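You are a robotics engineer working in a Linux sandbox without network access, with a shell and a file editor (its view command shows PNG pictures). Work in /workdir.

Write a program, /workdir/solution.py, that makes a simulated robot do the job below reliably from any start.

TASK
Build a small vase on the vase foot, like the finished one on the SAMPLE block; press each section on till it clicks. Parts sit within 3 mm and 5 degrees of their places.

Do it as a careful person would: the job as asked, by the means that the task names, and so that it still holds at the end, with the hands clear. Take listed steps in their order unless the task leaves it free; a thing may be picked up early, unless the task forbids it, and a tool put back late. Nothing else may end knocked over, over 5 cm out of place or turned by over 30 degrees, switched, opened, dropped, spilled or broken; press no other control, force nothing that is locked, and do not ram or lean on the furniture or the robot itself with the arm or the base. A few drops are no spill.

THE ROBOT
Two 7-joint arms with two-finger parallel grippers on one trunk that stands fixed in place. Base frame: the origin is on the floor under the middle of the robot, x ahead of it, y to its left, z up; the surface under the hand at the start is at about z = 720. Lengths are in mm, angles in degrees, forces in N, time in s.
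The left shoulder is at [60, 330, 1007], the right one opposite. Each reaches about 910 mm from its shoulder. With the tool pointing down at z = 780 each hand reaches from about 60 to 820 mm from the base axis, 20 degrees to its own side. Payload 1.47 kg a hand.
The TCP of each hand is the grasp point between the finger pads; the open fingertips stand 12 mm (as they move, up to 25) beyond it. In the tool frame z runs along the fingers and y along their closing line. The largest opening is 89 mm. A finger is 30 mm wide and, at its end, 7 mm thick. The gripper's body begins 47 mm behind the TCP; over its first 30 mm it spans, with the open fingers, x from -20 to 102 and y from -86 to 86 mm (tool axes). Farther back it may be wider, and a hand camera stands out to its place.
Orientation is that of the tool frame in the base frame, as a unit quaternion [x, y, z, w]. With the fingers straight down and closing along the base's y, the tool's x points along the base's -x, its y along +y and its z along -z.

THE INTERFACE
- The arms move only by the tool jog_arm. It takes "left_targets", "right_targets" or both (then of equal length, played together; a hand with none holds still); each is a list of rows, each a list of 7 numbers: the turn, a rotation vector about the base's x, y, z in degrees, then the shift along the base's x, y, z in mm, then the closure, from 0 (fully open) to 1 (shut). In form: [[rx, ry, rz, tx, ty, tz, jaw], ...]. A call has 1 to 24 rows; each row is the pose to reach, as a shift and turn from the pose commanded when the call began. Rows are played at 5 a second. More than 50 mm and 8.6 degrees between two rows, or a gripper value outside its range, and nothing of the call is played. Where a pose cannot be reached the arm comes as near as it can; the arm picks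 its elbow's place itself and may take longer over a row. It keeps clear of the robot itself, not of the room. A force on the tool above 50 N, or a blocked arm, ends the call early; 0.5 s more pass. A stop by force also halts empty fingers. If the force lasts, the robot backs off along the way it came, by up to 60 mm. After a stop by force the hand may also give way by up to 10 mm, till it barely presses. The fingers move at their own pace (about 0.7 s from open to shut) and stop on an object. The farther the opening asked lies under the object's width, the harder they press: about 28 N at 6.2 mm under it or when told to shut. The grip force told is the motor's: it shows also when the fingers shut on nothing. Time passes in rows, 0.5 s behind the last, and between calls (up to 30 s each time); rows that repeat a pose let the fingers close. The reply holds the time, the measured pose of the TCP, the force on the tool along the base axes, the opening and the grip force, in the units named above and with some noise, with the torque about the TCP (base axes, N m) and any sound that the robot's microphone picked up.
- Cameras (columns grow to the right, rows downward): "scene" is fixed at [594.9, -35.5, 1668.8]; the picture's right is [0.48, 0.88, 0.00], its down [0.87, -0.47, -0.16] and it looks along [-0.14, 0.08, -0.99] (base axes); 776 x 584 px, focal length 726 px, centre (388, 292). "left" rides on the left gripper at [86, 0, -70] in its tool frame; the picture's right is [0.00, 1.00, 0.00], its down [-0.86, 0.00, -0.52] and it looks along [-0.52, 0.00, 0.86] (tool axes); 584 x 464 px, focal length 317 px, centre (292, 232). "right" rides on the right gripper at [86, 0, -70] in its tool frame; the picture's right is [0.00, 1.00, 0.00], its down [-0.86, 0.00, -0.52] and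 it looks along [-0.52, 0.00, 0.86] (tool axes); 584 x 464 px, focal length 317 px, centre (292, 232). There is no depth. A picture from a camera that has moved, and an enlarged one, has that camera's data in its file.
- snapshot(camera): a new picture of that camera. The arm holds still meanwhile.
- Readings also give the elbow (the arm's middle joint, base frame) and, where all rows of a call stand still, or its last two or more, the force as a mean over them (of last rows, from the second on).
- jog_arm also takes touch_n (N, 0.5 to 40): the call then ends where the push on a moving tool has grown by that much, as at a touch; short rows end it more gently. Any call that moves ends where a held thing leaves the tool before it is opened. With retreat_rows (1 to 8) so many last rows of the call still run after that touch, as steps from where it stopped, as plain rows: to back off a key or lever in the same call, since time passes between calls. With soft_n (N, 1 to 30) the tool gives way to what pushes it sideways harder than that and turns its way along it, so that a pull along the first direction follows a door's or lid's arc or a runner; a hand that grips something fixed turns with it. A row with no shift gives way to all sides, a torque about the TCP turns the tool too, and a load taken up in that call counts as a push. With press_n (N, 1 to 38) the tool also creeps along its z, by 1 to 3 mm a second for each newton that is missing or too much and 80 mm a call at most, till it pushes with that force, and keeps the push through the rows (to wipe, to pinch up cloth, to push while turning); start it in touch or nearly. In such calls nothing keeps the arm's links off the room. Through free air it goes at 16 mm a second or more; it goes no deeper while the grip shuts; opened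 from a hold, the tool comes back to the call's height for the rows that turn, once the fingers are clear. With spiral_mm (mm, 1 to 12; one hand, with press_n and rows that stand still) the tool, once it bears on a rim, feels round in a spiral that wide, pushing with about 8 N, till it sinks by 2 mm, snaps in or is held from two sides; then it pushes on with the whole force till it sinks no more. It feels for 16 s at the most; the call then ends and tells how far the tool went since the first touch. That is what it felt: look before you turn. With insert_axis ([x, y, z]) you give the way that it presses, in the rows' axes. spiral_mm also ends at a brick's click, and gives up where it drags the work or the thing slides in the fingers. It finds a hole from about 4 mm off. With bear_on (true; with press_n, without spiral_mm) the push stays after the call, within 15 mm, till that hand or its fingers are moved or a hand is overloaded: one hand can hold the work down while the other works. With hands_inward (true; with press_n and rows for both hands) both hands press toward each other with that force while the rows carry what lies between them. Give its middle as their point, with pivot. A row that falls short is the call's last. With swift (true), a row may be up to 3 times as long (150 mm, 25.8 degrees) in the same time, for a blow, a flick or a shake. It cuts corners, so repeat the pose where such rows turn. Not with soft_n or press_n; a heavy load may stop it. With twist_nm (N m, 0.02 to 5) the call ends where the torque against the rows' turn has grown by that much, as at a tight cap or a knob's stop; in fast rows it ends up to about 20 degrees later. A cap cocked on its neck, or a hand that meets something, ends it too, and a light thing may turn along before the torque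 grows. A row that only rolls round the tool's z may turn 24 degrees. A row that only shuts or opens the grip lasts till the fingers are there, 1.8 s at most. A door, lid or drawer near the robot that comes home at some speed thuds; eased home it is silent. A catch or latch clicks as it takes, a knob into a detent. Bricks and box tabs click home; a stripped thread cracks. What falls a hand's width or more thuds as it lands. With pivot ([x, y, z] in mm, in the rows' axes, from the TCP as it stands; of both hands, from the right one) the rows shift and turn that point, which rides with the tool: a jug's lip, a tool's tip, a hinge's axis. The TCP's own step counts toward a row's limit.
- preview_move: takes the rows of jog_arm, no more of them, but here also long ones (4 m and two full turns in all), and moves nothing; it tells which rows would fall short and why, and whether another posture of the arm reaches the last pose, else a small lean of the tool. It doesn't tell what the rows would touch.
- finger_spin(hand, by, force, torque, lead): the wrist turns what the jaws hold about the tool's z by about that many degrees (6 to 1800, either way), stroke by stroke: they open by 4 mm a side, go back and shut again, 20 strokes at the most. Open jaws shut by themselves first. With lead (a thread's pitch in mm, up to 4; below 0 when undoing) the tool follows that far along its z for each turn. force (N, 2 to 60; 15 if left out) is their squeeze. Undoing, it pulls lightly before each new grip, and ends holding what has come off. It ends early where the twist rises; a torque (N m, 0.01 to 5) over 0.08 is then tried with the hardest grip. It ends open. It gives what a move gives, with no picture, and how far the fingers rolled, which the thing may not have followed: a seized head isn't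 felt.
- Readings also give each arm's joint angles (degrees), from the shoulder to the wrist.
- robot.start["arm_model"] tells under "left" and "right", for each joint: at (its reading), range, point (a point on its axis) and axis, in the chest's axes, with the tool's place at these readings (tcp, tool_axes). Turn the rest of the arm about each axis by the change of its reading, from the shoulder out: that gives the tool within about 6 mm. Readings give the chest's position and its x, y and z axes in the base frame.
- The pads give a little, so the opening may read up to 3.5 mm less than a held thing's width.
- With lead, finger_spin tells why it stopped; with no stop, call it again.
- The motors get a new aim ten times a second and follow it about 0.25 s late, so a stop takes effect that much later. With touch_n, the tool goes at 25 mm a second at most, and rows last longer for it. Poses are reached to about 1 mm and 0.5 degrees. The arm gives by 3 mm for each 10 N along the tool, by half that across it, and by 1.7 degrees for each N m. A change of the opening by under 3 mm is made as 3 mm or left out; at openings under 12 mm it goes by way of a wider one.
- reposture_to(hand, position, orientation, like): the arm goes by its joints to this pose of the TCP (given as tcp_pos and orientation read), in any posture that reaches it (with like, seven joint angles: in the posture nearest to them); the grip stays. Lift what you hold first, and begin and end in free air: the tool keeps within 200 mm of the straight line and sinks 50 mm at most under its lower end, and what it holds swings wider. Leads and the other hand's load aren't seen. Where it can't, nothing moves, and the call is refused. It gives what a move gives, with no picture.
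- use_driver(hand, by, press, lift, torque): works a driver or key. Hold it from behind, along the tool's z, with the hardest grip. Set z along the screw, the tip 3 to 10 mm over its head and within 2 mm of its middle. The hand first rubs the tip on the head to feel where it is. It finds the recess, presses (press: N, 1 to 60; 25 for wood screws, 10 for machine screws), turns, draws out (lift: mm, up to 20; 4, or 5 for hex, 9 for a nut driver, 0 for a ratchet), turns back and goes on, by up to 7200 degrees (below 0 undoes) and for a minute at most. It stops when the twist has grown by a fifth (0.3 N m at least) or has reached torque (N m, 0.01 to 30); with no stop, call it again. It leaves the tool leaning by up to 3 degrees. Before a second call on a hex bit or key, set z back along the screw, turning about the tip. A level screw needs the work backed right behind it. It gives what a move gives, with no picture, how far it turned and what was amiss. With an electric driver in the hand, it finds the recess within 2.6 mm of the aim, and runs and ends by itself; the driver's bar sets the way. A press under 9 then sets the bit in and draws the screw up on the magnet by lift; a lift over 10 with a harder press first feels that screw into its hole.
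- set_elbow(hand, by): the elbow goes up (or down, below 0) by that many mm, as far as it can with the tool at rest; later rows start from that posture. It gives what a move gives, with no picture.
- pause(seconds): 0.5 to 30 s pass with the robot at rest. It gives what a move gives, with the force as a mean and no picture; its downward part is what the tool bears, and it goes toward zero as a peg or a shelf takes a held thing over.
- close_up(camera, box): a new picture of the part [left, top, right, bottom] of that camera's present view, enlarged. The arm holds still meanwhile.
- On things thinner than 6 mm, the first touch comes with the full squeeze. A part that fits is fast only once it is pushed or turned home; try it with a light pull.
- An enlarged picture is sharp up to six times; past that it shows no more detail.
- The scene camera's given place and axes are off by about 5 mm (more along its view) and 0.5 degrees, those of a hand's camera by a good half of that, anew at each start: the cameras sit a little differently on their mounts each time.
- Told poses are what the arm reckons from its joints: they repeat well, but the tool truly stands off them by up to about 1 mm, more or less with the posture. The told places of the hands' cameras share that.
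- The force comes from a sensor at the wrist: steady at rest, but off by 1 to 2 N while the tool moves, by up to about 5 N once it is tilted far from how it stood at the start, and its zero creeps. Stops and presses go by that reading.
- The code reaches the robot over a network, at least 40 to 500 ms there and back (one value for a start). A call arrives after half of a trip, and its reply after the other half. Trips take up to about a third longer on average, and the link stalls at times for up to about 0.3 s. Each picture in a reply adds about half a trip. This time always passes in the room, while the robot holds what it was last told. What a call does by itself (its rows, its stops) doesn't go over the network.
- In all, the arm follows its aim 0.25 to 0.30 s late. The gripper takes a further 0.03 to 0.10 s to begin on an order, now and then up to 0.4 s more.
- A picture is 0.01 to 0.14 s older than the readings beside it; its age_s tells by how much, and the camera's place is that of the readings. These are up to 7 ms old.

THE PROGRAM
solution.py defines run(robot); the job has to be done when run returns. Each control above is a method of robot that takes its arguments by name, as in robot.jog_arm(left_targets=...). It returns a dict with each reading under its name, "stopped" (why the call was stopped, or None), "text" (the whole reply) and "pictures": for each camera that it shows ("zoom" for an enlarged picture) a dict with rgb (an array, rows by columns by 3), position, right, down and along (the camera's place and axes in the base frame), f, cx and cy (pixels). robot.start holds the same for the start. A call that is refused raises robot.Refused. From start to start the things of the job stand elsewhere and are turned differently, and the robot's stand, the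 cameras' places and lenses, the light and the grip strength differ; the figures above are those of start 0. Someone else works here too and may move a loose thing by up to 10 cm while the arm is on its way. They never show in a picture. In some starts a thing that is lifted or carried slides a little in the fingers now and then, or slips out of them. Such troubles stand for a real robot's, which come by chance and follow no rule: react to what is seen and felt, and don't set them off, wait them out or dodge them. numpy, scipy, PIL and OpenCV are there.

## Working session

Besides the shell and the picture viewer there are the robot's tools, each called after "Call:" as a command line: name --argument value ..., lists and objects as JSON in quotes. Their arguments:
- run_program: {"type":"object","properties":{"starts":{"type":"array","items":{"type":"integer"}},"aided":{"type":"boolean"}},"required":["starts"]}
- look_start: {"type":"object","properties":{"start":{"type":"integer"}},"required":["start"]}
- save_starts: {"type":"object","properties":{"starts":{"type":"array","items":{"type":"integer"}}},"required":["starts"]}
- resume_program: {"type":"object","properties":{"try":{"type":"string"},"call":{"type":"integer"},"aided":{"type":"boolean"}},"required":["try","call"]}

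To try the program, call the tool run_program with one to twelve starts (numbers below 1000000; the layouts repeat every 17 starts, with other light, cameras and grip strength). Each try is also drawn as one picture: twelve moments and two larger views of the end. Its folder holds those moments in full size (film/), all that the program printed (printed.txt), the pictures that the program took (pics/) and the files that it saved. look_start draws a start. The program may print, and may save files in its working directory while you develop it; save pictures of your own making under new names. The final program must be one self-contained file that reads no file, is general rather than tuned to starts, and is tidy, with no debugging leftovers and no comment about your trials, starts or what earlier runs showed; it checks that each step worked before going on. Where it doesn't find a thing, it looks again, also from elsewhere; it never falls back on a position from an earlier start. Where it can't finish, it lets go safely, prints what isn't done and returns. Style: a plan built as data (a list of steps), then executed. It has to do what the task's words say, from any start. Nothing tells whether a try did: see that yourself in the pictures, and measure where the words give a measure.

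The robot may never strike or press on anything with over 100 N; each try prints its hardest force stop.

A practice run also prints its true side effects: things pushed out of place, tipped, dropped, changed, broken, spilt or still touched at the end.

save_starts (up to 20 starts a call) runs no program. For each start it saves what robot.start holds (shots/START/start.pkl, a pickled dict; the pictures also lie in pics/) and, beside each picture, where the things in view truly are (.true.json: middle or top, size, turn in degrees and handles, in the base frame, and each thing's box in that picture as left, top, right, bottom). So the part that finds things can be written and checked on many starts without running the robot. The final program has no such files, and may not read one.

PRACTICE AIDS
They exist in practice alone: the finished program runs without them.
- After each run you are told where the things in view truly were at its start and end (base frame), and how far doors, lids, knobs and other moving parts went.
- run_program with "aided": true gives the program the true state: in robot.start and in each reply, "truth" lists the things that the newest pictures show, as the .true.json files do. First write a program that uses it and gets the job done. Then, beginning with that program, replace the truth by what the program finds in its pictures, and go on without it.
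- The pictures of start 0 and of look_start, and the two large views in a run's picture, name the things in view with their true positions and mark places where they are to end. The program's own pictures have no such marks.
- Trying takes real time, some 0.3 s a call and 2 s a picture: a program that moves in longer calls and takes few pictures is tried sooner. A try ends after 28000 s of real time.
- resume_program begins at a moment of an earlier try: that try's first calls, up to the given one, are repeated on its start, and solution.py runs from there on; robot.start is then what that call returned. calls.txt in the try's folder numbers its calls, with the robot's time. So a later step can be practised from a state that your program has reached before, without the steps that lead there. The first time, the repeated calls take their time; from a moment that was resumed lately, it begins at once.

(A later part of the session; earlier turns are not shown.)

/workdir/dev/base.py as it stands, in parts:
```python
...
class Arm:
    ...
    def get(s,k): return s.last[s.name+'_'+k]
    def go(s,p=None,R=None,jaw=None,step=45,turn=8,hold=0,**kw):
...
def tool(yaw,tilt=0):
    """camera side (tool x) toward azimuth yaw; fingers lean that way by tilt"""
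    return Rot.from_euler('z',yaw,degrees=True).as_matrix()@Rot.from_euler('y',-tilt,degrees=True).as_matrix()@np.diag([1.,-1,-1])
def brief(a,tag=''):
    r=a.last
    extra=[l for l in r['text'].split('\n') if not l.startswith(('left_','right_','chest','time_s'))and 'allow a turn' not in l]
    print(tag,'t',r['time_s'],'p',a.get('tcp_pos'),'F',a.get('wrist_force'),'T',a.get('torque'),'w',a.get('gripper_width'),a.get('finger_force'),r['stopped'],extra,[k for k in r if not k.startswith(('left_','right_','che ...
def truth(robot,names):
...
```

```bash
cd /workdir; sed -i "s/not k.startswith(('left_','right_',/not k.startswith(('left','right',/" dev/base.py; cut -c1-140 runs/005_start0/printed.txt | head -32; python3 -c "
from PIL import Image
import glob
fs=sorted(glob.glob('runs/005_start0/pics/*_right.png'))[1:]
W=Image.new('RGB',(584*3,464*2))
for i,f in enumerate(fs): W.paste(Image.open(f),(584*(i%3),464*(i//3)))
W.save('v/a.png')
"
```

```text
[70.6, -30.2, -41.7, 132.1, -20.4, 72.5, -60.6]
[57.2, -18.3, -35.4, 143.9, -13.1, 52.2, 1.6]
repost t 8.4 p [399.6, -200.9, 899.9] F [0.0, -0.5, -0.2] T [0.07, 0.01, 0.0] w 88.8 0.0 None [] []
[-56.1, -48.1, 68.7, 140.9, 47.8, 69.7, -47.4]
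above t 10.6 p [419.7, -80.0, 738.6] F [0.1, 0.0, 0.0] T [0.01, 0.01, 0.01] w 88.8 0.0 None [] ["right joints allow a turn about the tool's 
STOPPED stopped in row 15 (right hand): the force on the tool changed by as much as was asked; the commanded pose now lies on the row's line
touch 88.9 tip 12.3111 t 14.3 p [420.0, -80.2, 732.4] F [-0.2, 0.2, 0.4] T [-0.02, 0.01, 0.0] w 88.8 0.1 stopped in row 15 (right hand): the
above t 16.6 p [420.0, -79.3, 748.9] F [0.0, 0.1, -0.4] T [-0.01, -0.01, 0.0] w 49.9 0.1 None [] ["right joints allow a turn about the tool'
STOPPED stopped in row 17 (right hand): the force on the tool changed by as much as was asked; the commanded pose now lies on the row's line
touch 50 tip 22.8813 t 20.5 p [419.7, -79.2, 743.0] F [-0.3, -0.4, 0.4] T [0.04, 0.0, 0.0] w 49.9 0.1 stopped in row 17 (right hand): the fo
above t 22.8 p [420.2, -81.1, 750.8] F [-0.2, -0.1, -0.1] T [0.01, -0.02, 0.0] w 14.8 0.1 None [] ["right joints allow a turn about the tool
STOPPED stopped in row 14 (right hand): the force on the tool changed by as much as was asked; the commanded pose now lies on the row's line
touch 15 tip 25.2395 t 26.2 p [420.1, -80.7, 745.4] F [-0.6, -0.2, 0.6] T [-0.01, -0.02, -0.01] w 14.8 0.0 stopped in row 14 (right hand): t
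[-72.7, -50.3, 106.2, 130.5, 65.0, 54.7, -39.3]
grip at 728 t 32.3 p [339.3, -127.5, 751.0] F [-1.3, -0.6, 3.1] T [0.02, -0.01, 0.0] w 54.8 27.7 None [] ["right joints allow a turn about t
grip at 736 t 36.4 p [339.0, -127.1, 758.3] F [-0.1, -0.2, -0.2] T [0.04, -0.02, 0.0] w 55.2 28.1 None [] ["right joints allow a turn about 
grip at 744 t 40.5 p [339.0, -127.0, 766.4] F [-0.4, 0.2, -0.1] T [-0.01, -0.04, -0.01] w 49.6 27.3 None [] ["right joints allow a turn abou
lifted t 42.3 p [338.6, -127.1, 826.4] F [-0.3, -0.1, -0.9] T [0.02, -0.04, 0.0] w 49.6 28.2 None [] ["right joints allow a turn about the t
[-42.8, -46.8, 79.9, 148.6, 57.0, 58.8, -36.0]
[-97.6, -53.1, 110.5, 101.8, 54.7, 66.5, -35.0]
z0=800.567 t 45.8 p [553.5, -65.2, 802.4] F [-0.1, 0.1, -0.6] T [-0.01, -0.01, 0.0] w 49.6 27.8 None [] ["right joints allow a turn about th
cmd 1.0 t 47.2 p [553.3, -65.4, 801.1] F [0.0, 0.0, -0.7] T [0.01, 0.0, 0.0] w 49.6 28.7 None [] ["right joints allow a turn about the tool'
cmd 0.0 t 48.4 p [553.3, -65.4, 800.1] F [0.0, 0.0, -0.8] T [0.01, 0.0, 0.0] w 49.6 27.9 None [] ["right joints allow a turn about the tool'
cmd -1.0 t 49.7 p [553.3, -65.4, 800.1] F [-0.1, -0.2, -0.6] T [0.03, -0.01, 0.0] w 49.6 27.6 None [] ["right joints allow a turn about the 
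cmd -2.0 t 50.9 p [553.2, -65.2, 798.8] F [0.0, -0.2, -0.7] T [0.03, 0.01, 0.0] w 49.6 28.1 None [] ["right joints allow a turn about the to
cmd -3.0 t 52.1 p [553.1, -65.5, 797.2] F [0.0, -0.2, -0.6] T [0.02, 0.01, 0.0] w 49.6 28.2 None [] ["right joints allow a turn about the to
cmd -4.0 t 53.4 p [553.2, -65.3, 796.2] F [0.1, -0.2, -0.5] T [0.04, 0.01, 0.0] w 49.6 27.5 None [] ["right joints allow a turn about the to
cmd -5.0 t 54.6 p [553.2, -65.2, 796.2] F [0.0, -0.3, -0.7] T [0.05, -0.01, 0.0] w 49.6 27.5 None [] ["right joints allow a turn about the t
cmd -6.0 t 55.8 p [553.1, -65.0, 794.7] F [-0.1, 0.0, -0.5] T [0.01, -0.01, -0.01] w 49.6 27.6 None [] ["right joints allow a turn about the
cmd -7.0 t 57.1 p [553.3, -65.2, 793.7] F [-0.1, 0.0, -0.1] T [0.01, -0.03, 0.0] w 49.6 27.7 None [] ["right joints allow a turn about the t
cmd -8.0 t 58.3 p [553.3, -65.2, 793.7] F [-0.1, -0.1, 2.4] T [0.01, 0.02, 0.0] w 49.6 27.3 None [] ["right joints allow a turn about the to
cmd -9.0 t 59.5 p [553.5, -65.2, 793.7] F [-0.9, -0.3, 4.4] T [0.02, 0.02, 0.0] w 49.6 28.2 None [] ["right joints allow a turn about the to
```

View /workdir/v/a.png

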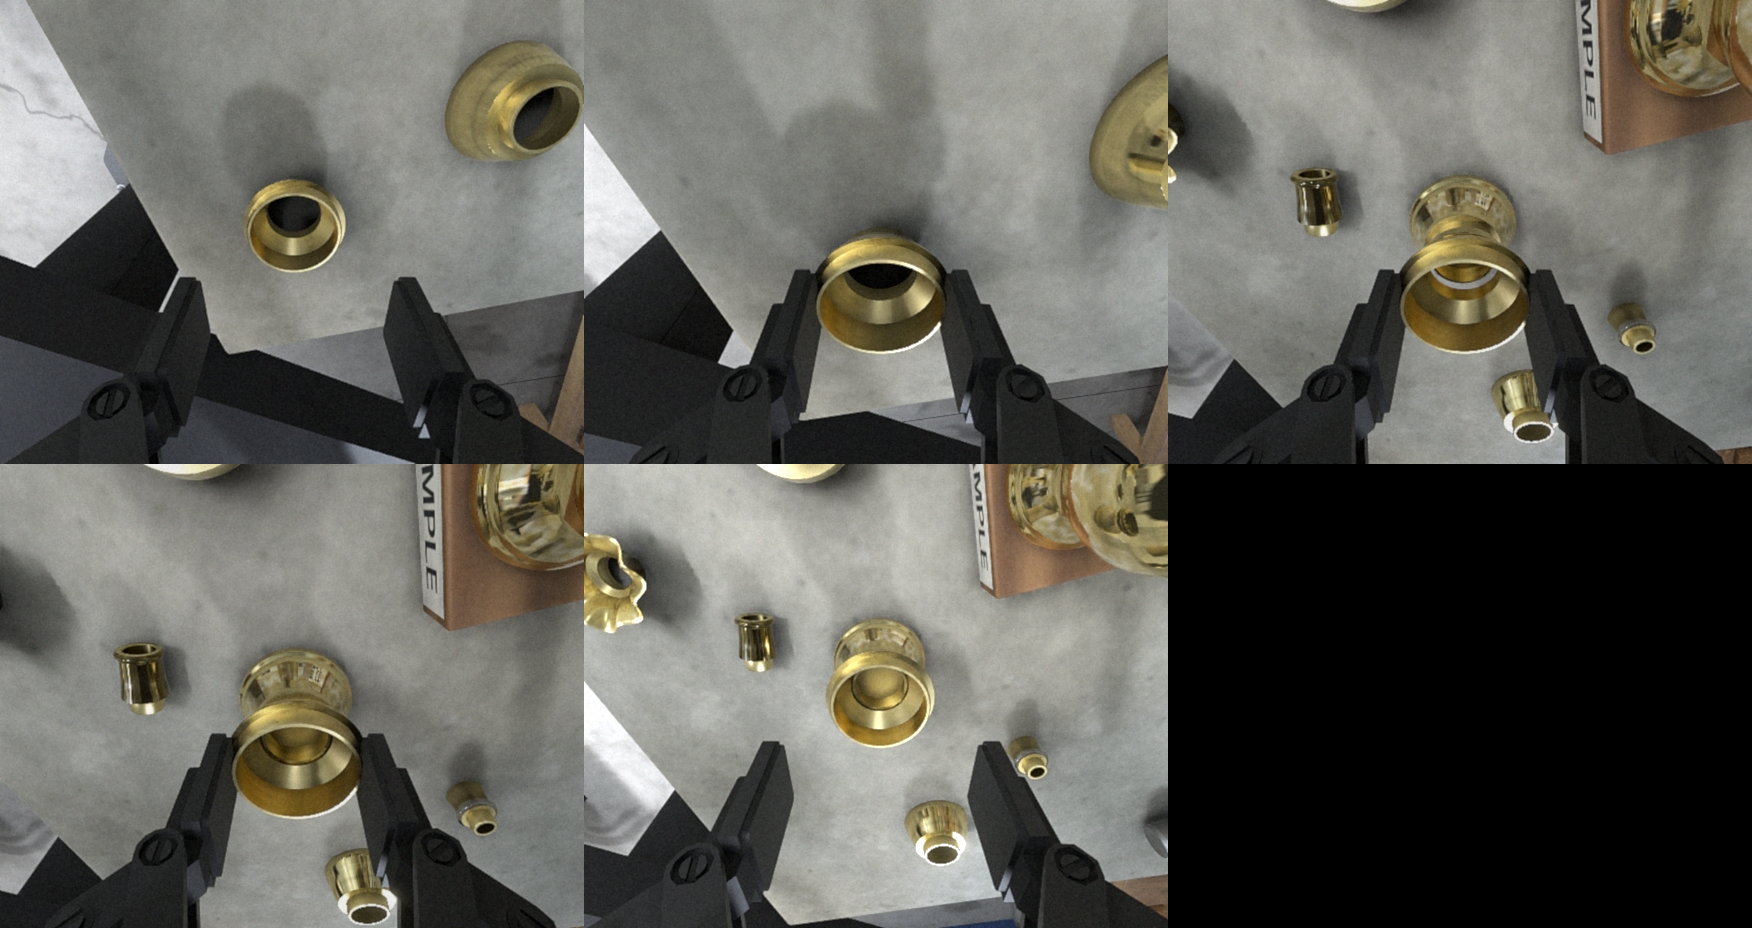

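```bash
cd /workdir; grep STOPPED runs/005_start0/printed.txt | head -1; cat > dev/kin.py <<'EOF'
import pickle,numpy as np
from scipy.spatial.transform import Rotation as Rot
from scipy.optimize import least_squares
np.set_printoptions(precision=1,suppress=True,linewidth=160)
def fk(m,q):
    R=np.eye(3);t=np.zeros(3);pts=[]
    for a,p,d in zip(m['axis'],m['point'],np.radians(np.array(q)-m['at'])):
        pts.append(R@p+t)
        Ri=Rot.from_rotvec(np.array(a)/np.linalg.norm(a)*d).as_matrix()
        t=t+R@(p-Ri@p); R=R@Ri
    return R@m['tcp']+t+[0,0,1007],R@np.array(m['tool_axes']).T,np.array(pts)+[0,0,1007]
if __name__=='__main__':
    d=pickle.load(open('shots/0/start.pkl','rb'))
    for h in ('left','right'):
        m=d['arm_model'][h]
        for q in ([0,0,0,90,0,90,0],[30,0,0,90,0,90,0],[0,20,0,90,0,90,0],[0,0,0,110,0,90,0],[0,0,0,90,0,70,0],[0,0,0,90,0,90,30],[0,0,0,0,0,0,0]):
            p,R,pts=fk(m,q); print(h,q,p,'x',R[:,0],'z',R[:,2],'elbow',pts[3],'wrist',pts[5])
EOF
python3 dev/kin.py
cat > dev/e5.py <<'EOF'
def run(robot):
    A=Arm(robot,'right'); L=Arm(robot,'left')
    def show(a,t): print(t,a.last['time_s'],a.get('tcp_pos'),a.get('joint angles'),a.get('elbow'),a.last['stopped'],[l for l in a.last['text'].split('\n') if 'reach' in l])
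    for a,s in ((A,-1),(L,1)):
        a.go(a.p*[1,1,0]+[0,0,1100]); show(a,'up')
        p=[120,s*680,1100]; R=tool(s*80)
        a.last=robot.reposture_to(hand=a.name,position=p,orientation=list(Rot.from_matrix(R).as_quat()),like=[-80,-20,0,115,0,85,0]); a.p=np.array(p,float); a.R=R; show(a,'park')
    robot.snapshot(camera='scene')
    A.go([400,-400,1050],tool(-10)); show(A,'a')
    A.go([500,-150,1050],tool(20)); show(A,'b')
    A.go([339,-127,850],tool(60)); show(A,'c')
    A.go([553,-65,850],tool(40,20)); show(A,'d')
    r=robot.preview_move(right_targets=[[0,0,0,200,200,0,0],[0,0,0,400,200,0,0],[0,0,170,0,0,0,0],[0,0,0,0,0,0,0]]); print(r)
    r=robot.preview_move(right_targets=[[0,0,0,20,20,0,0],[0,0,0,0,0,0,0]]); print(r)
    A.go([553,100,850],tool(40,20)); show(A,'e')
    A.go([700,130,820],tool(35,35)); show(A,'f')
    A.go([553,100,850],tool(40,20)); show(A,'e')
    A.go([339,-127,850],tool(100)); show(A,'c')
    A.go([450,-127,850],tool(100,60)); show(A,'g')
    A.go([450,-127,850],tool(30,60)); show(A,'g')
    A.go([450,-127,850],tool(-40,60)); show(A,'g')
    A.go([450,-127,850],tool(-40,-30)); show(A,'g')
    A.go([450,-127,850],tool(30,0)); show(A,'h')
    A.last=robot.set_elbow(hand='right',by=100); show(A,'elbow'); print(A.last['text'])
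    for d in ([.5,0,0],[.5,0,0],[.5,0,0],[-.5,0,0],[-.5,0,0],[-.5,0,0],[0,.3,0],[0,.3,0],[0,.3,0],[0,.3,0],[0,-.3,0],[0,-.3,0],[0,-.3,0],[0,-.3,0],[0,0,-5],[0,0,-5],[0,0,5],[0,0,0],[0,0,0]):
        A.go(A.p+d,hold=1); print(d,np.round(np.array(A.get('tcp_pos'))-A.p,1),np.round(Rot.from_matrix(Rot.from_quat(A.get('orientation')).as_matrix()@A.R.T).as_rotvec(degrees=True),2))
EOF
cat dev/base.py dev/e5.py > solution.py
```

```text
STOPPED stopped in row 15 (right hand): the force on the tool changed by as much as was asked; the commanded pose now lies on the row's line, as far along as the tool got
left [0, 0, 0, 90, 0, 90, 0] [ 530.9  330.1 1130.7] x [ 1.  0. -0.] z [-0.  0. -1.] elbow [ 112.5  330.  1300. ] wrist [ 455.1  330.1 1377.4]
left [30, 0, 0, 90, 0, 90, 0] [ 467.9   94.6 1130.7] x [ 0.9 -0.5 -0. ] z [-0.  0. -1.] elbow [ 105.5  303.7 1300. ] wrist [ 402.2  132.5 1377.4]
left [0, 20, 0, 90, 0, 90, 0] [544.8 330.1 962.2] x [ 0.9  0.  -0.3] z [-0.3  0.  -0.9] elbow [ 209.5  330.  1264.3] wrist [ 557.9  330.1 1220. ]
left [0, 0, 0, 110, 0, 90, 0] [447.8 330.1 997.8] x [ 0.9  0.  -0.3] z [-0.3  0.  -0.9] elbow [ 112.5  330.  1300. ] wrist [ 460.9  330.1 1255.6]
left [0, 0, 0, 90, 0, 70, 0] [ 610.7  330.1 1171.5] x [0.9 0.  0.3] z [ 0.3  0.  -0.9] elbow [ 112.5  330.  1300. ] wrist [ 455.1  330.1 1377.4]
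left [0, 0, 0, 90, 0, 90, 30] [ 530.9  330.  1130.7] x [ 0.9  0.5 -0. ] z [-0.  0. -1.] elbow [ 112.5  330.  1300. ] wrist [ 455.1  330.1 1377.4]
left [0, 0, 0, 0, 0, 0, 0] [ -40.8  330.  1889.3] x [-1. -0.  0.] z [0. 0. 1.] elbow [ 112.5  330.  1300. ] wrist [  35.   330.1 1642.5]
right [0, 0, 0, 90, 0, 90, 0] [ 531.1 -330.  1130.7] x [ 1. -0.  0.] z [ 0. -0. -1.] elbow [ 112.5 -330.  1300. ] wrist [ 455.  -330.  1377.6]
right [30, 0, 0, 90, 0, 90, 0] [ 467.9  -94.4 1130.7] x [0.9 0.5 0. ] z [ 0. -0. -1.] elbow [ 105.4 -303.7 1300. ] wrist [ 402.1 -132.5 1377.6]
right [0, 20, 0, 90, 0, 90, 0] [ 544.9 -330.   962.1] x [ 0.9 -0.  -0.3] z [-0.3 -0.  -0.9] elbow [ 209.5 -330.  1264.4] wrist [ 557.9 -330.  1220.1]
right [0, 0, 0, 110, 0, 90, 0] [ 447.9 -330.   997.7] x [ 0.9 -0.  -0.3] z [-0.3 -0.  -0.9] elbow [ 112.5 -330.  1300. ] wrist [ 460.8 -330.  1255.7]
right [0, 0, 0, 90, 0, 70, 0] [ 610.9 -330.  1171.6] x [ 0.9 -0.   0.3] z [ 0.3 -0.  -0.9] elbow [ 112.5 -330.  1300. ] wrist [ 455.  -330.  1377.6]
right [0, 0, 0, 90, 0, 90, 30] [ 531.1 -330.  1130.7] x [ 0.9 -0.5  0. ] z [ 0. -0. -1.] elbow [ 112.5 -330.  1300. ] wrist [ 455.  -330.  1377.6]
right [0, 0, 0, 0, 0, 0, 0] [ -41.2 -329.9 1889.4] x [-1.  0. -0.] z [-0. -0.  1.] elbow [ 112.5 -330.  1300. ] wrist [  34.9 -330.  1642.5]
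```

Call:
run_program --starts '[0]' --aided true

```text
start 0: the program ran to its end; ended at 62 s after 40 calls; force stops 0; side effects: none; picture: runs/006_start0/film.png
truly, at the start (base frame, mm): vase foot middle [553.0, -65.0, 737.0], turned -129.0 degrees; lower belly cup middle [339.0, -127.0, 736.0], turned 4.0 degrees; belly ring middle [644.0, 28.0, 736.0], turned -171.0 degrees; shoulder ring middle [443.0, -190.0, 736.0], turned -16.0 degrees; neck cone middle [759.0, 55.0, 740.0], turned 25.0 degrees; neck collar middle [546.0, -196.0, 733.0], turned -120.0 degrees; neck bead middle [567.0, 176.0, 733.0], turned -70.0 degrees; throat tube middle [532.0, 6.0, 730.0], turned 103.0 degrees; fluted mouth middle [531.0, 85.0, 734.0], turned 49.0 degrees; small sample vase middle [679.0, -85.0, 857.0], turned -135.0 degrees; hammer middle [658.0, -276.0, 736.0], turned -127.0 degrees; sample block middle [679.0, -85.0, 734.0], turned -135.0 degrees; marker pen middle [757.0, -360.0, 729.0], turned -120.0 degrees
truly, at the end (base frame, mm): vase foot middle [553.0, -65.0, 737.0], turned -129.0 degrees; lower belly cup middle [339.0, -127.0, 736.0], turned 4.0 degrees; belly ring middle [644.0, 28.0, 736.0], turned -171.0 degrees; shoulder ring middle [443.0, -190.0, 736.0], turned -16.0 degrees; neck cone middle [759.0, 55.0, 740.0], turned 25.0 degrees; neck collar middle [546.0, -196.0, 733.0], turned -120.0 degrees; neck bead middle [567.0, 176.0, 733.0], turned -70.0 degrees; throat tube middle [532.0, 6.0, 730.0], turned 103.0 degrees; fluted mouth middle [531.0, 85.0, 734.0], turned 49.0 degrees; small sample vase middle [679.0, -85.0, 857.0], turned -135.0 degrees; sample block middle [679.0, -85.0, 734.0], turned -135.0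 degrees; hammer middle [658.0, -276.0, 736.0], turned -127.0 degrees; spanner middle [827.0, -49.0, 725.0], turned -130.0 degrees
, 172.8, 32.1, -171.2] [79.0, -294.9, 1302.0] None []
g 35.9 [449.7, -127.3, 849.5] [-76.0, -63.6, 118.4, 106.5, 170.0, -42.7, -73.4] [39.0, -52.8, 1114.9] None []
g 38.3 [449.1, -127.4, 850.1] [-143.8, -28.7, 173.6, 98.0, 176.4, -51.9, -107.2] [214.0, -224.0, 1238.8] None ['right hand out of reach, approached as far as the arm can: row 8 (row 8: joint 3, 5 at its end (1 is at the shoulder); short by 1.0 mm and 6.0 degrees)']
h 41.0 [448.6, -127.3, 850.3] [-122.5, -2.4, 157.3, 137.8, 146.8, -4.8, -142.5] [110.1, -290.0, 1298.0] None []
elbow 42.0 [448.8, -127.3, 850.4] [-122.6, -2.4, 157.4, 137.8, 146.8, -4.9, -142.4] [110.1, -290.0, 1298.0] None ['right hand out of reach, approached as far as the arm can: row 1']
time_s: 42.0
left_tcp_pos: [119.8, 679.7, 1100.0]
left_orientation: [0.767, 0.641, 0.002, 0.001]
left_wrist_force: [-0.1, -0.1, 0.0]
left_torque: [0.02, -0.02, 0.0]
left_gripper_width: 88.8
left_finger_force: 0.1
left_joint angles: [-77.2, -23.6, -2.5, 118.1, -0.8, 85.4, 0.3]
left_elbow: [41.9, 263.0, 1297.1]
right_tcp_pos: [448.8, -127.3, 850.4]
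right_orientation: [0.919, 0.244, 0.3, -0.075]
right_wrist_force: [-0.3, 0.2, 0.5]
right_torque: [-0.04, 0.01, -0.03]
right_gripper_width: 88.8
right_finger_force: 0.2
right_joint angles: [-122.6, -2.4, 157.4, 137.8, 146.8, -4.9, -142.4]
right_elbow: [110.1, -290.0, 1298.0]
right hand out of reach, approached as far as the arm can: row 1
chest position: [0.1, -0.0, 1006.9]
chest axes: [[1.0, 0.0, 0.0], [0.0, 1.0, 0.0], [0.0, 0.0, 1.0]]
[0.5, 0, 0] [-1.  -0.8  0.2] [ 17.48 -31.49  -0.14]
[0.5, 0, 0] [-1.4 -0.7  0.4] [ 17.6  -31.47  -0.25]
[0.5, 0, 0] [-0.8  0.   0. ] [ 17.6  -31.47  -0.25]
[-0.5, 0, 0] [-0.2  0.   0.1] [ 17.6  -31.47  -0.25]
[-0.5, 0, 0] [-1.3 -0.6  0.2] [ 17.6  -31.47  -0.25]
[-0.5, 0, 0] [-0.8 -0.7  0.2] [ 17.6  -31.47  -0.25]
[0, 0.3, 0] [-0.8 -1.   0.2] [ 17.6  -31.47  -0.25]
[0, 0.3, 0] [-0.8 -1.3  0.2] [ 17.6  -31.47  -0.25]
[0, 0.3, 0] [-1.   0.1 -0.1] [ 17.6  -31.47  -0.25]
[0, 0.3, 0] [-1.1 -0.2 -0.1] [ 17.6  -31.47  -0.25]
[0, -0.3, 0] [-1.1  0.1 -0.1] [ 17.6  -31.47  -0.25]
[0, -0.3, 0] [-1.1  0.4 -0.1] [ 17.6  -31.47  -0.25]
[0, -0.3, 0] [-0.9 -0.8  0.4] [ 17.6  -31.47  -0.25]
[0, -0.3, 0] [-0.9 -0.5  0.4] [ 17.6  -31.47  -0.25]
[0, 0, -5] [-0.4 -0.4  0.3] [ 17.6  -31.47  -0.25]
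[0, 0, -5] [-0.7 -0.2  0. ] [ 17.6  -31.47  -0.25]
[0, 0, 5] [-0.8 -0.7  0.2] [ 17.6  -31.47  -0.25]
[0, 0, 0] [-0.7 -0.6  0.2] [ 17.6  -31.47  -0.25]
[0, 0, 0] [-0.7 -0.6  0.2] [ 17.6  -31.47  -0.25]
```

```bash
cd /workdir; head -18 runs/006_start0/printed.txt | cut -c1-900
```

```text
up 1.3 [473.4, -217.7, 1099.7] [96.7, -29.1, -62.5, 104.1, -25.6, 90.3, -142.7] [120.0, -444.9, 1275.0] None []
park 5.5 [120.0, -679.9, 1099.8] [-77.3, -23.6, -2.3, 118.1, -0.9, 85.4, 0.8] [43.1, -262.9, 1297.0] None []
up 6.6 [394.7, 239.9, 1100.3] [69.3, -34.9, -37.8, 118.2, -20.7, 90.6, -143.5] [42.9, 466.9, 1270.9] None []
park 10.2 [119.6, 679.8, 1100.1] [-77.4, -23.5, -2.4, 118.0, -0.7, 85.4, 0.4] [42.9, 263.2, 1297.0] None []
a 12.9 [400.1, -399.8, 1049.7] [-45.1, -29.2, 26.4, 127.5, 12.7, 79.6, -14.4] [5.0, -240.9, 1285.9] None []
b 15.5 [499.7, -151.3, 1049.1] [-33.9, -2.1, 55.1, 104.8, 1.7, 76.1, 0.9] [100.1, -305.1, 1301.0] None []
c 18.1 [339.1, -126.5, 849.6] [-16.7, -20.9, 54.0, 150.9, 24.5, 44.4, -42.5] [0.1, -268.1, 1291.9] None []
d 19.8 [552.9, -64.5, 850.0] [-16.2, 22.1, 43.3, 124.0, -24.7, 22.1, 4.1] [210.0, -336.1, 1264.1] None []
{'stopped': None, 'text': 'right hand would fall short: row 1, 2, 3 (row 1: the arm is stretched; short by 33.0 mm and 0.0 degrees; another posture of the arm reaches the last pose)', 'right hand would fall short': 'row 1, 2, 3 (row 1: the arm is stretched; short by 33.0 mm and 0.0 degrees; another posture of the arm reaches the last pose)', 'truth': [{'name': 'vase foot', 'centre': [553.0, -65.0, 737.0], 'size': [55.0, 55.0, 34.0], 'yaw': -129.0, 'tilt': 0, 'foot_top_z': [720.0, 754.0]}, {'name': 'lower belly cup', 'centre': [339.0, -127.0, 736.0], 'size': [55.0, 55.0, 31.0], 'yaw': 4.0, 'tilt': 0, 'foot_top_z': [720.0, 751.0]}, {'name':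 'belly ring', 'centre': [644.0, 28.0, 736.0], 'size': [59.0, 59.0, 32.0], 'yaw': -171.0, 'tilt': 0, 'foot_top_z': [720.0, 752.0]}, {'name': 'shoulder ring', 'centre': [443.0, -190.0, 736.0], 'size': [58.0, 58.0, 32.0], 'yaw': -16.0, 'tilt': 0, 'foot_top
{'stopped': None, 'text': 'every row is in reach', 'every row is in reach': '', 'truth': [{'name': 'vase foot', 'centre': [553.0, -65.0, 737.0], 'size': [55.0, 55.0, 34.0], 'yaw': -129.0, 'tilt': 0, 'foot_top_z': [720.0, 754.0]}, {'name': 'lower belly cup', 'centre': [339.0, -127.0, 736.0], 'size': [55.0, 55.0, 31.0], 'yaw': 4.0, 'tilt': 0, 'foot_top_z': [720.0, 751.0]}, {'name': 'belly ring', 'centre': [644.0, 28.0, 736.0], 'size': [59.0, 59.0, 32.0], 'yaw': -171.0, 'tilt': 0, 'foot_top_z': [720.0, 752.0]}, {'name': 'shoulder ring', 'centre': [443.0, -190.0, 736.0], 'size': [58.0, 58.0, 32.0], 'yaw': -16.0, 'tilt': 0, 'foot_top_z': [720.0, 752.0]}, {'name': 'neck cone', 'centre': [759.0, 55.0, 740.0], 'size': [41.0, 41.0, 41.0], 'yaw': 25.0, 'tilt': 0, 'foot_top_z': [720.0, 761.0]}, {'name': 'neck collar', 'centre': [546.0, -196.0, 733.0], 'size': [24.0, 24.0, 26.0], 'yaw': -120.0, 'til
e 22.2 [553.5, 99.2, 850.4] [12.4, 35.6, 32.6, 100.5, -33.8, 32.0, 23.0] [256.2, -258.1, 1218.9] None []
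f 23.8 [699.6, 128.9, 820.2] [19.2, 57.8, 22.9, 71.9, -41.2, 21.4, 25.6] [311.9, -221.1, 1122.1] None []
e 26.1 [552.4, 100.0, 849.7] [11.2, 36.2, 34.2, 100.3, -35.4, 32.5, 23.9] [258.0, -259.9, 1217.9] None []
c 28.4 [338.4, -127.1, 850.3] [-19.8, -23.2, 57.2, 150.9, 27.8, 45.4, -85.1] [-9.0, -257.9, 1287.9] None []
g 30.7 [451.0, -126.4, 850.8] [-29.0, 18.4, 32.9, 132.4, 60.3, 61.1, -141.8] [191.2, -370.0, 1271.1] None []
g 33.1 [449.6, -126.4, 849.3] [-20.1, -5.7, 48.3, 155.6, 172.8, 32.1, -171.2] [79.0, -294.9, 1302.0] None []
g 35.9 [449.7, -127.3, 849.5] [-76.0, -63.6, 118.4, 106.5, 170.0, -42.7, -73.4] [39.0, -52.8, 1114.9] None []
g 38.3 [449.1, -127.4, 850.1] [-143.8, -28.7, 173.6, 98.0, 176.4, -51.9, -107.2] [214.0, -224.0, 1238.8] None ['right hand out of reach, approached as far as the arm can: row 8 (row 8: joint 3, 5 at its end (1 is at the shoulder); short by 1.0 mm and 6.0 degrees)']
```

```bash
cd /workdir; mkdir -p src; cat > src/10_head.py <<'EOF'
"""Builds the small brass vase on its foot, section by section.

Lengths are in mm, angles in degrees, forces in N.  A hand pose is the array
(x, y, z, yaw, tilt): the camera side of the hand faces the azimuth `yaw`, the
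fingers lean that way by `tilt`, and their closing line stays level.
"""
from dataclasses import dataclass, field

import cv2
import numpy as np
from scipy import ndimage
from scipy.optimize import least_squares, linear_sum_assignment
from scipy.sparse.csgraph import dijkstra
from scipy.spatial import Delaunay
from scipy.spatial.transform import Rotation

TABLE_Z = 720.0
UP = np.array([0.0, 0.0, 1.0])


class Trouble(Exception):
    """A step did not work out; the message says what was seen or felt."""


def unit(v):
    return v / np.maximum(np.linalg.norm(v, axis=-1, keepdims=True), 1e-9)


def wrap(angle):
    return (angle + 180.0) % 360.0 - 180.0


def heading(yaw):
    """Level unit vector(s) at an azimuth."""
    a = np.radians(yaw)
    return np.stack([np.cos(a), np.sin(a), np.zeros_like(a)], -1)


def azimuth(v):
    return np.degrees(np.arctan2(v[..., 1], v[..., 0]))


def angle_between(a, b):
    return np.degrees(np.arccos(np.clip(np.sum(a * b, -1), -1.0, 1.0)))


def across(axis):
    """Two unit vectors square to an axis and to each other."""
    first = unit(np.cross(axis, UP if abs(axis[2]) < 0.9 else [0.0, 1.0, 0.0]))
    return first, np.cross(axis, first)


EOF
cat > src/40_motion.py <<'EOF'
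# ---------------------------------------------------------------------------
# Reach, clearance and routes
# ---------------------------------------------------------------------------

SIDES = {"left": 1.0, "right": -1.0}
MAX_OPENING = 88.9
PAD_HALF_WIDTH = 16.0
UPPER_ARM, FOREARM, FOREARM_CRANK = 297.7, 351.2, np.radians(12.75)
WRIST_OFFSET, TOOL_LENGTH = 76.0, 246.8


def shoulder_of(side):
    return np.array([60.0, 330.0 * SIDES[side], 1007.0])


def parking_pose(side):
    return np.array([120.0, 640.0 * SIDES[side], 1100.0, 79.0 * SIDES[side], 0.0])


def tool_axes(poses):
    """The tool's x, y and z as the columns of one matrix per pose."""
    out = heading(poses[..., 3])
    tilt = np.radians(poses[..., 4])[..., None]
    x = out * np.cos(tilt) + UP * np.sin(tilt)
    z = out * np.sin(tilt) - UP * np.cos(tilt)
    return np.stack([x, np.cross(z, x), z], -1)


def shifted(poses, by):
    out = np.array(poses, float)
    out[..., :3] += by
    return out


def finger_tip(opening):
    """How far the fingertips stand beyond the TCP; the linkage swings them out as they close."""
    return np.sqrt(55.0 ** 2 - (opening / 2 - 9.0) ** 2) - 29.74


def posture(side, poses):
    """The elbow-up posture at each pose: (strain, points along the links).

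    The strain is 0 for an easy pose and passes 1 where a joint nears a limit or the wrist would flip.
    """
    shoulder, axes = shoulder_of(side), tool_axes(poses)
    x, z = axes[..., 0], axes[..., 2]
    back = poses[:, :3] - TOOL_LENGTH * z
    outward = heading(azimuth(poses[:, :3] - shoulder))
    offset = unit(np.cross(z, np.cross(UP, outward)))
    for _ in range(6):
        wrist = back - WRIST_OFFSET * offset
        span = np.linalg.norm(wrist - shoulder, axis=1, keepdims=True)
        line = (wrist - shoulder) / span
        normal = unit(np.cross(UP, line))
        along = np.clip((UPPER_ARM ** 2 - FOREARM ** 2 + span ** 2) / (2 * span), -UPPER_ARM, UPPER_ARM)
        elbow = shoulder + line * along + np.cross(line, normal) * np.sqrt(UPPER_ARM ** 2 - along ** 2)
        bone = unit(wrist - elbow)
        forearm = bone * np.cos(FOREARM_CRANK) + np.cross(normal, bone) * np.sin(FOREARM_CRANK)
        offset = unit(forearm - z * np.sum(forearm * z, 1, keepdims=True))
    bend = angle_between(forearm, z)
    twist = angle_between(unit(np.cross(forearm, z)), normal)
    turn = poses[:, 3] - azimuth(outward)
    roll = np.degrees(np.arctan2(np.sum(np.cross(x, offset) * z, 1), np.sum(x * offset, 1)))
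    roll = turn + wrap(roll - turn)
    beside = np.linalg.norm((wrist - shoulder)[:, :2], axis=1)
    strain = np.max([(span[:, 0] - 590) / 50, (260 - beside) / 90, (35 - bend) / 23, (bend - 120) / 30,
                     (twist - 55) / 40, (np.abs(roll) - 90) / 60, np.zeros(len(poses))], 0)
    steps = np.linspace(0, 1, 8)[None, :, None]
    links = np.concatenate([back[:, None] + (wrist - back)[:, None] * steps[:, 3::3],
                            wrist[:, None] + (elbow - wrist)[:, None] * steps], 1)
    return strain, links


def hand_spheres(opening):
    """Rows of (x, y, z, radius) in the tool frame that enclose the hand, with room to spare."""
    tip, half = finger_tip(opening), opening / 2
    knuckle = np.interp(opening, [0, 27, 58, 89], [52, 65, 77, 86])
    knuckle_z = np.interp(opening, [0, 27, 58, 89], [-39, -44, -53, -66])
    rows = []
    for s in (-1, 1):
        rows += [(x, s * (half + 3.5), tip - z, 4.5) for x in (-12.5, -6, 0, 6, 12.5) for z in (4, 12, 22, 33)]
        rows += [(x, s * (half + 9), tip - z, 6) for x in (-5, 5) for z in (14, 24, 34)]
        rows += [(0, s * (half + 10), tip - 44, 17), (0, s * (knuckle - 8), knuckle_z, 17),
                 (0, s * (half + knuckle) / 2, (tip - 44 + knuckle_z) / 2, 17)]
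    rows += [(x, y, -60, 20) for x in (-8, 18) for y in (-38, -13, 13, 38)]
    rows += [(x, y, z, 32) for x in (-7, 11) for y in (-26, 0, 26) for z in (-90, -125)]
    rows += [(-43, y, z, 22) for y in (-7, 7) for z in (-92, -108)]
    rows += [(93, 0, -81, 26), (70, 0, -98, 14), (52, 0, -110, 14)]
    rows += [(0, 0, z, 56) for z in (-165, -205, -250)]
    return np.array(rows, float)


def clearance(side, poses, spheres, columns):
    """Per pose: (strain, least gap to the columns, least gap to the table).

    Columns are rows of (x, y, radius, top); they stand on the table.
    """
    strain, links = posture(side, poses)
    centres = poses[:, None, :3] + np.einsum("nij,kj->nki", tool_axes(poses), spheres[:, :3])
    centres = np.concatenate([centres, links], 1)
    radii = np.concatenate([spheres[:, 3], np.full(links.shape[1], 75.0)])
    under = centres[..., 2] - radii
    gap = np.full(len(poses), 60.0)
    for x, y, radius, top in columns:
        aside = np.hypot(centres[..., 0] - x, centres[..., 1] - y) - radius
        above = centres[..., 2] - top
        apart = np.where((aside > 0) & (above > 0), np.hypot(aside, above), np.maximum(aside, above))
        gap = np.minimum(gap, (apart - radii).min(1))
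    return strain, gap, under.min(1) - TABLE_Z


def between(start, goal, step, turn):
    """Poses from after `start` to `goal`, no more than `step` and `turn` apart."""
    change = goal - start
    count = max(np.linalg.norm(change[:3]) / step, np.linalg.norm(change[3:]) / turn, 1)
    return start + change * np.linspace(0, 1, int(np.ceil(count)) + 1)[1:, None]


def find_route(side, start, goal, spheres, columns, keep_low):
    """The cheapest chain of straight moves from start to goal that is in reach and clear, or None."""
    shoulder = shoulder_of(side)
    ends = np.array([start, goal])
    end_strain, end_gap, _ = clearance(side, ends, spheres, columns)
    most_strain = max(1.0, end_strain.max() + 0.05)

    def clear(poses):
        strain, gap, height = clearance(side, poses, spheres, columns)
        from_ends = np.linalg.norm((poses[:, None] - ends)[..., :4], axis=2)
        needed = np.minimum(15.0, (end_gap - 0.5 + 0.12 * from_ends).min(1))
        return (strain <= most_strain) & (gap >= needed) & (height > 10)

    heights = np.arange(min(start[2], goal[2]), 1090.0, 45.0)
    nodes = [[*end[:2], z, *end[3:]] for end in ends for z in heights if z > end[2] + 5]
    rng = np.random.default_rng(0)
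    for k in range(500):
        pose = start + (goal - start) * rng.uniform(0, 1, 5) if k % 2 else start + (goal - start) * rng.uniform()
        pose[:2] += rng.normal(0, 30 + k / 4, 2)
        pose[2] = heights[min(int(rng.exponential(2.0)), len(heights) - 1)]
        if k % 3 == 0:
            pose[3] = azimuth(pose[:3] - shoulder) + rng.normal(0, 40)
        if not keep_low and k % 4 == 0:
            pose[4] = rng.uniform(0, 35)
        nodes.append(pose)
    nodes = np.array(nodes)
    nodes = np.concatenate([ends, nodes[clear(nodes)][:220]])
    cost = np.linalg.norm(nodes[:, None] - nodes, axis=2)
    if keep_low:
        cost *= 1 + (nodes[:, None, 2] + nodes[:, 2] - 2 * heights[0]) / 200
    cost += 25
    checked = set()
    for _ in range(1500):
        distance, previous = dijkstra(cost, indices=0, return_predecessors=True)
        if not np.isfinite(distance[1]):
            break
        chain = [1]
        while chain[-1] != 0:
            chain.append(previous[chain[-1]])
        legs = [leg for leg in zip(chain[1:], chain) if leg not in checked]
        if not legs:
            return nodes[chain[-2::-1]]
        for a, b in legs:
            checked.add((a, b))
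            if not clear(between(nodes[a], nodes[b], 12, 5)).all():
                cost[a, b] = cost[b, a] = np.inf
    return None


EOF
cat > src/50_arm.py <<'EOF'
# ---------------------------------------------------------------------------
# One arm with its hand and camera
# ---------------------------------------------------------------------------

class Arm:
    def __init__(self, robot, side):
        self.robot, self.side = robot, side
        self.reply = robot.start
        self.asked_opening = MAX_OPENING
        self.sounds = []
        self.parked = False

    def reading(self, name):
        return np.array(self.reply[f"{self.side}_{name}"], float)

    @property
    def position(self):
        return self.reading("tcp_pos")

    @property
    def axes(self):
        return Rotation.from_quat(self.reading("orientation")).as_matrix()

    @property
    def opening(self):
        return float(self.reading("gripper_width"))

    @property
    def pose(self):
        axes = self.axes
        outward = azimuth(self.position - shoulder_of(self.side))
        yaw = outward + wrap(azimuth(axes[:, 1]) + 90 - outward)
        return np.array([*self.position, yaw, np.degrees(np.arctan2(axes[2, 0], -axes[2, 2]))])

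    def take(self, reply):
        self.reply = reply
        if reply.get("heard"):
            self.sounds.append(str(reply["heard"]))

    def jog(self, rows, **options):
        """Plays rows of (turn, shift); tells whether they ran to their end."""
        jaw = float(np.clip(1 - self.asked_opening / MAX_OPENING, 0, 1))
        targets = [[*map(float, row), jaw] for row in rows]
        self.take(self.robot.jog_arm(**{f"{self.side}_targets": targets}, **options))
        self.parked = False
        return not self.reply["stopped"] and "out of reach" not in self.reply["text"]

    def rows_to(self, poses):
        turns = Rotation.from_matrix(tool_axes(poses) @ self.axes.T).as_rotvec(degrees=True)
        return np.hstack([turns, poses[:, :3] - self.position])

    def move(self, waypoints, step=40.0, **options):
        """Goes through the waypoints in straight lines; tells whether it got there."""
        corners = [self.pose, *np.reshape(waypoints, (-1, 5))]
        poses = [between(a, b, step, 7.0) for a, b in zip(corners, corners[1:])]
        poses = np.concatenate(poses + [corners[-1][None]])
        return all(self.jog(self.rows_to(poses[k:k + 24]), **options) for k in range(0, len(poses), 24))

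    def nudge(self, shift, step=20.0, **options):
        """Shifts the hand's aim without turning it, which also works while it bears on something."""
        count = int(np.ceil(max(np.linalg.norm(shift) / step, 1)))
        rows = [[0, 0, 0, *(np.array(shift) * min(k / count, 1))] for k in range(1, count + 3)]
        return self.jog(rows, **options)

    def set_opening(self, opening):
        self.asked_opening = min(opening, MAX_OPENING)
        self.jog([[0] * 6] * 3)

    def reposture(self, pose):
        """Goes by the joints to a pose high above the table, elbow up and wrist unwound."""
        outward = azimuth(pose[:3] - shoulder_of(self.side)) * -SIDES[self.side]
        self.take(self.robot.reposture_to(
            hand=self.side, position=pose[:3].tolist(), like=[float(outward), -20, 0, 118, 0, 85, 0],
            orientation=Rotation.from_matrix(tool_axes(pose)).as_quat().tolist()))


EOF
cat > dev/e6.py <<'EOF'
import pickle
def proj(pic,P):
    d=np.asarray(P,float)-pic['position']; z=d@pic['along']
    return np.stack([pic['cx']+pic['f']*(d@pic['right'])/z,pic['cy']+pic['f']*(d@pic['down'])/z],-1)
def zoom(robot,arm,P,size):
    R=arm.axes
    pic=dict(position=arm.position+R@[86,0,-70],right=R@[0,1,0],down=R@[-.8557,0,-.5175],along=R@[-.5175,0,.8557],f=robot.start['pictures'][arm.side]['f'],cx=292,cy=232)
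    u,v=proj(pic,P); d=(np.asarray(P,float)-pic['position'])@pic['along']
    h=size*pic['f']/d/2; H,W=464,584; w=h*W/H
    box=[int(max(0,u-w)),int(max(0,v-h)),int(min(W,u+w)),int(min(H,v+h))]
    return robot.close_up(camera=arm.side,box=box)['pictures']['zoom']
def run(robot):
    T={t['name']:t for t in robot.start['truth']}
    arms={s:Arm(robot,s) for s in SIDES}
    for a in arms.values():
        a.nudge([0,0,1100-a.position[2]],40); a.reposture(parking_pose(a.side))
    names=['vase foot','lower belly cup','belly ring','shoulder ring','neck cone','neck collar','neck bead','throat tube','fluted mouth']
    cols=np.array([[*T[n]['centre'][:2],T[n]['size'][0]/2+2,T[n]['foot_top_z'][1]] for n in names+['small sample vase']])
    out=[]
    sc=robot.snapshot(camera='scene')['pictures']['scene']
    a=arms['right']
    sph=hand_spheres(88.9)
    def view(n,yaw,tilt,off,dist):
        c=np.array(T[n]['centre']); c[2]=T[n]['foot_top_z'][1]
        yaw=yaw+azimuth(c-shoulder_of(a.side))
        cam=c+dist*(UP*np.cos(np.radians(off))+heading(yaw)*np.sin(np.radians(off)))
        q=np.array([0,0,0,yaw,tilt]); q[:3]=cam-tool_axes(q)@[86,0,-70]
        st,gap,h=clearance(a.side,q[None],sph,cols)
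        if st[0]>1 or gap[0]<8: print('skip',n,yaw,tilt,st,gap); return
        r=find_route(a.side,a.pose,q,sph,cols,False)
        if r is None: print('no route',n); return
        ok=a.move(r)
        print(n,q.round(),len(r),ok,st.round(2),a.reading('joint angles'))
        out.append((n,zoom(robot,a,c-[0,0,10],T[n]['size'][0]+25),a.position,a.axes))
    for yaw in (-130,-65,0,65,130):
        view('shoulder ring',yaw,0,35,150); view('shoulder ring',yaw,0,-2,190)
    for n in names:
        for yaw in (0,60,-40):
            k=len(out)
            view(n,yaw,25 if n!='lower belly cup' else 0,0,160); view(n,yaw,0 if n not in('neck cone','neck bead','belly ring') else 22,35 if n not in('neck cone','neck bead','belly ring') else 22,150)
            if len(out)==k+2: break
    # pad corner shape
    a.move(find_route(a.side,a.pose,np.array([560,-270,800.,10,0]),sph,cols,False))
    a.set_opening(30)
    for tilt in (0,15,30,45):
        low=finger_tip(30)*np.cos(np.radians(tilt))+16*np.sin(np.radians(tilt))
        a.move([540,-330,720+low+20,0,tilt]); a.move([540,-330,720+low+4,0,tilt]); a.nudge([0,0,-9],0.5,touch_n=2)
        print('tilt',tilt,a.pose[4],'sharp corner at',a.position[2]-low,a.reading('wrist_force'),a.reply['stopped'])
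        a.nudge([0,0,20])
    pickle.dump((out,T),open('e6.pkl','wb'))
EOF
cat src/10_head.py src/40_motion.py src/50_arm.py > dev/m.py; cat dev/m.py dev/e6.py > solution.py; python3 - <<'EOF'
import sys,pickle; sys.path.insert(0,'dev')
from m import *
np.set_printoptions(precision=2,suppress=True,linewidth=150)
P=np.array([[400,-400,1050,-10,0],[339,-127,850,60,0],[553,-65,850,40,20],[700,130,820,35,35],[450,-127,850,100,60],[450,-127,850,30,60],[450,-127,850,-40,-30.]])
s,l=posture('right',P); print(s); print(l[:,-1])
import time; t=time.time()
print(find_route('right',parking_pose('right'),np.array([759,55,830,30,30.]),hand_spheres(50),np.array([[679,-85,30,966.]]),False),time.time()-t)
EOF
```

```text
[0.   0.   0.65 0.82 0.92 2.99 0.  ]
[[ -18.41 -313.86 1293.73]
 [  48.46 -338.39 1304.36]
 [ 175.02 -268.85 1274.69]
 [ 278.73 -172.85 1133.83]
 [ 189.9  -324.61 1274.81]
 [  88.68 -315.58 1302.96]
 [ 185.54 -294.26 1274.56]]
[[ 300.87 -492.08  965.    -52.44    7.31]
 [ 592.45   68.74  830.     19.75   12.47]
 [ 759.     55.    830.     30.     30.  ]] 0.7817130088806152
```

Call:
run_program --starts '[0]' --aided true

```text
start 0: the program ran to its end; ended at 130 s after 87 calls; force stops 0; side effects: none; picture: runs/007_start0/film.png
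truly, at the start (base frame, mm): vase foot middle [553.0, -65.0, 737.0], turned -129.0 degrees; lower belly cup middle [339.0, -127.0, 736.0], turned 4.0 degrees; belly ring middle [644.0, 28.0, 736.0], turned -171.0 degrees; shoulder ring middle [443.0, -190.0, 736.0], turned -16.0 degrees; neck cone middle [759.0, 55.0, 740.0], turned 25.0 degrees; neck collar middle [546.0, -196.0, 733.0], turned -120.0 degrees; neck bead middle [567.0, 176.0, 733.0], turned -70.0 degrees; throat tube middle [532.0, 6.0, 730.0], turned 103.0 degrees; fluted mouth middle [531.0, 85.0, 734.0], turned 49.0 degrees; small sample vase middle [679.0, -85.0, 857.0], turned -135.0 degrees; hammer middle [658.0, -276.0, 736.0], turned -127.0 degrees; sample block middle [679.0, -85.0, 734.0], turned -135.0 degrees; marker pen middle [757.0, -360.0, 729.0], turned -120.0 degrees
truly, at the end (base frame, mm): vase foot middle [553.0, -65.0, 737.0], turned -129.0 degrees; lower belly cup middle [339.0, -127.0, 736.0], turned 4.0 degrees; belly ring middle [644.0, 28.0, 736.0], turned -171.0 degrees; shoulder ring middle [443.0, -190.0, 736.0], turned -16.0 degrees; neck cone middle [759.0, 55.0, 740.0], turned 25.0 degrees; neck collar middle [546.0, -196.0, 733.0], turned -120.0 degrees; neck bead middle [567.0, 176.0, 733.0], turned -70.0 degrees; throat tube middle [532.0, 6.0, 730.0], turned 103.0 degrees; fluted mouth middle [531.0, 85.0, 734.0], turned 49.0 degrees; hammer middle [654.0, -282.0, 736.0], turned -123.0 degrees; marker pen middle [757.0, -360.0, 729.0], turned -120.0 degrees; sample block middle [679.0, -85.0, 734.0], turned -135.0 degrees; small sample vase middle [679.0, -85.0, 857.0], turned -135.0 degrees; spanner middle [827.0, -49.0, 725.0], turned -130.0 degrees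; punch block middle [940.0, -134.0, 746.0], turned -135.0 degrees
e 28.845394538911993 22 [0.9556235] [-8.09870717]
skip neck cone 88.84539453891199 25 [1.38686322] [-6.61102222]
skip neck cone 88.84539453891199 22 [1.8477964] [-18.49773715]
neck cone [712.  64. 821. -11.  25.] 2 True [0.54] [ 38.4  58.1  -5.8  59.7 -18.3  46.6  58.2]
skip neck cone -11.154605461088007 22 [1.36934658] [31.44991793]
no route neck collar
neck collar [ 546. -196.  799.   15.    0.] 2 True [0.] [  9.7  20.4   5.7 120.7  -2.9  38.8   2. ]
neck collar [ 534. -243.  806.   75.   25.] 1 True [0.31] [-29.4  17.   33.8 132.2  31.   29.  -99.5]
neck collar [ 546. -196.  799.   75.    0.] 1 True [0.] [ -0.5  21.7  16.5 120.   -9.8  39.8 -53. ]
neck bead [533. 142. 806.  45.  25.] 1 True [0.88] [ 39.1  36.5   5.8 103.9 -10.3  14.9   7. ]
neck bead [569. 178. 788.  45.  22.] 1 True [0.43] [39.9 48.1  6.2 85.1 -9.4 25.1  6. ]
skip throat tube 35.445710327598235 25 [1.4858615] [34.07650007]
throat tube [532.   6. 797.  35.   0.] 1 True [0.] [ 30.   32.9   6.2 101.1  -4.3  46.2   2.6]
throat tube [537. -42. 804.  95.  25.] 1 True [0.2] [-11.3  31.5  38.5 116.8   9.6  30.5 -81.6]
throat tube [532.   6. 797.  95.   0.] 1 True [0.] [ 18.6  34.7  19.5 100.5 -14.9  47.5 -50.4]
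skip fluted mouth 41.38340721431968 25 [1.28161384] [45.89811466]
fluted mouth [531.  85. 800.  41.   0.] 1 True [0.] [34.2 41.6  9.4 86.  -7.7 53.   4.5]
fluted mouth [541.  38. 807. 101.  25.] 1 True [0.12] [ -3.9  40.   40.1 105.1  -0.6  34.7 -73.6]
fluted mouth [531.  85. 800. 101.   0.] 1 True [0.] [ 24.3  43.5  22.6  85.7 -18.9  54.4 -49. ]
tilt 0 -0.11459106246551529 sharp corner at 722.6682522686534 [-0.1  1.8  0.4] stopped in row 2 (right hand): the force on the tool changed by as much as was asked; the commanded pose now lies on the row's line, as far along as the tool got
tilt 15 15.060506695976134 sharp corner at 719.5766762501281 [0.  0.2 0.7] stopped in row 11 (right hand): the force on the tool changed by as much as was asked; the commanded pose now lies on the row's line, as far along as the tool got
tilt 30 30.017895693930697 sharp corner at 719.2084731039088 [0.  0.  0.8] stopped in row 11 (right hand): the force on the tool changed by as much as was asked; the commanded pose now lies on the row's line, as far along as the tool got
tilt 45 45.177926937295034 sharp corner at 719.0568836133477 [-0.2 -0.2  1.2] stopped in row 11 (right hand): the force on the tool changed by as much as was asked; the commanded pose now lies on the row's line, as far along as the tool got
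```

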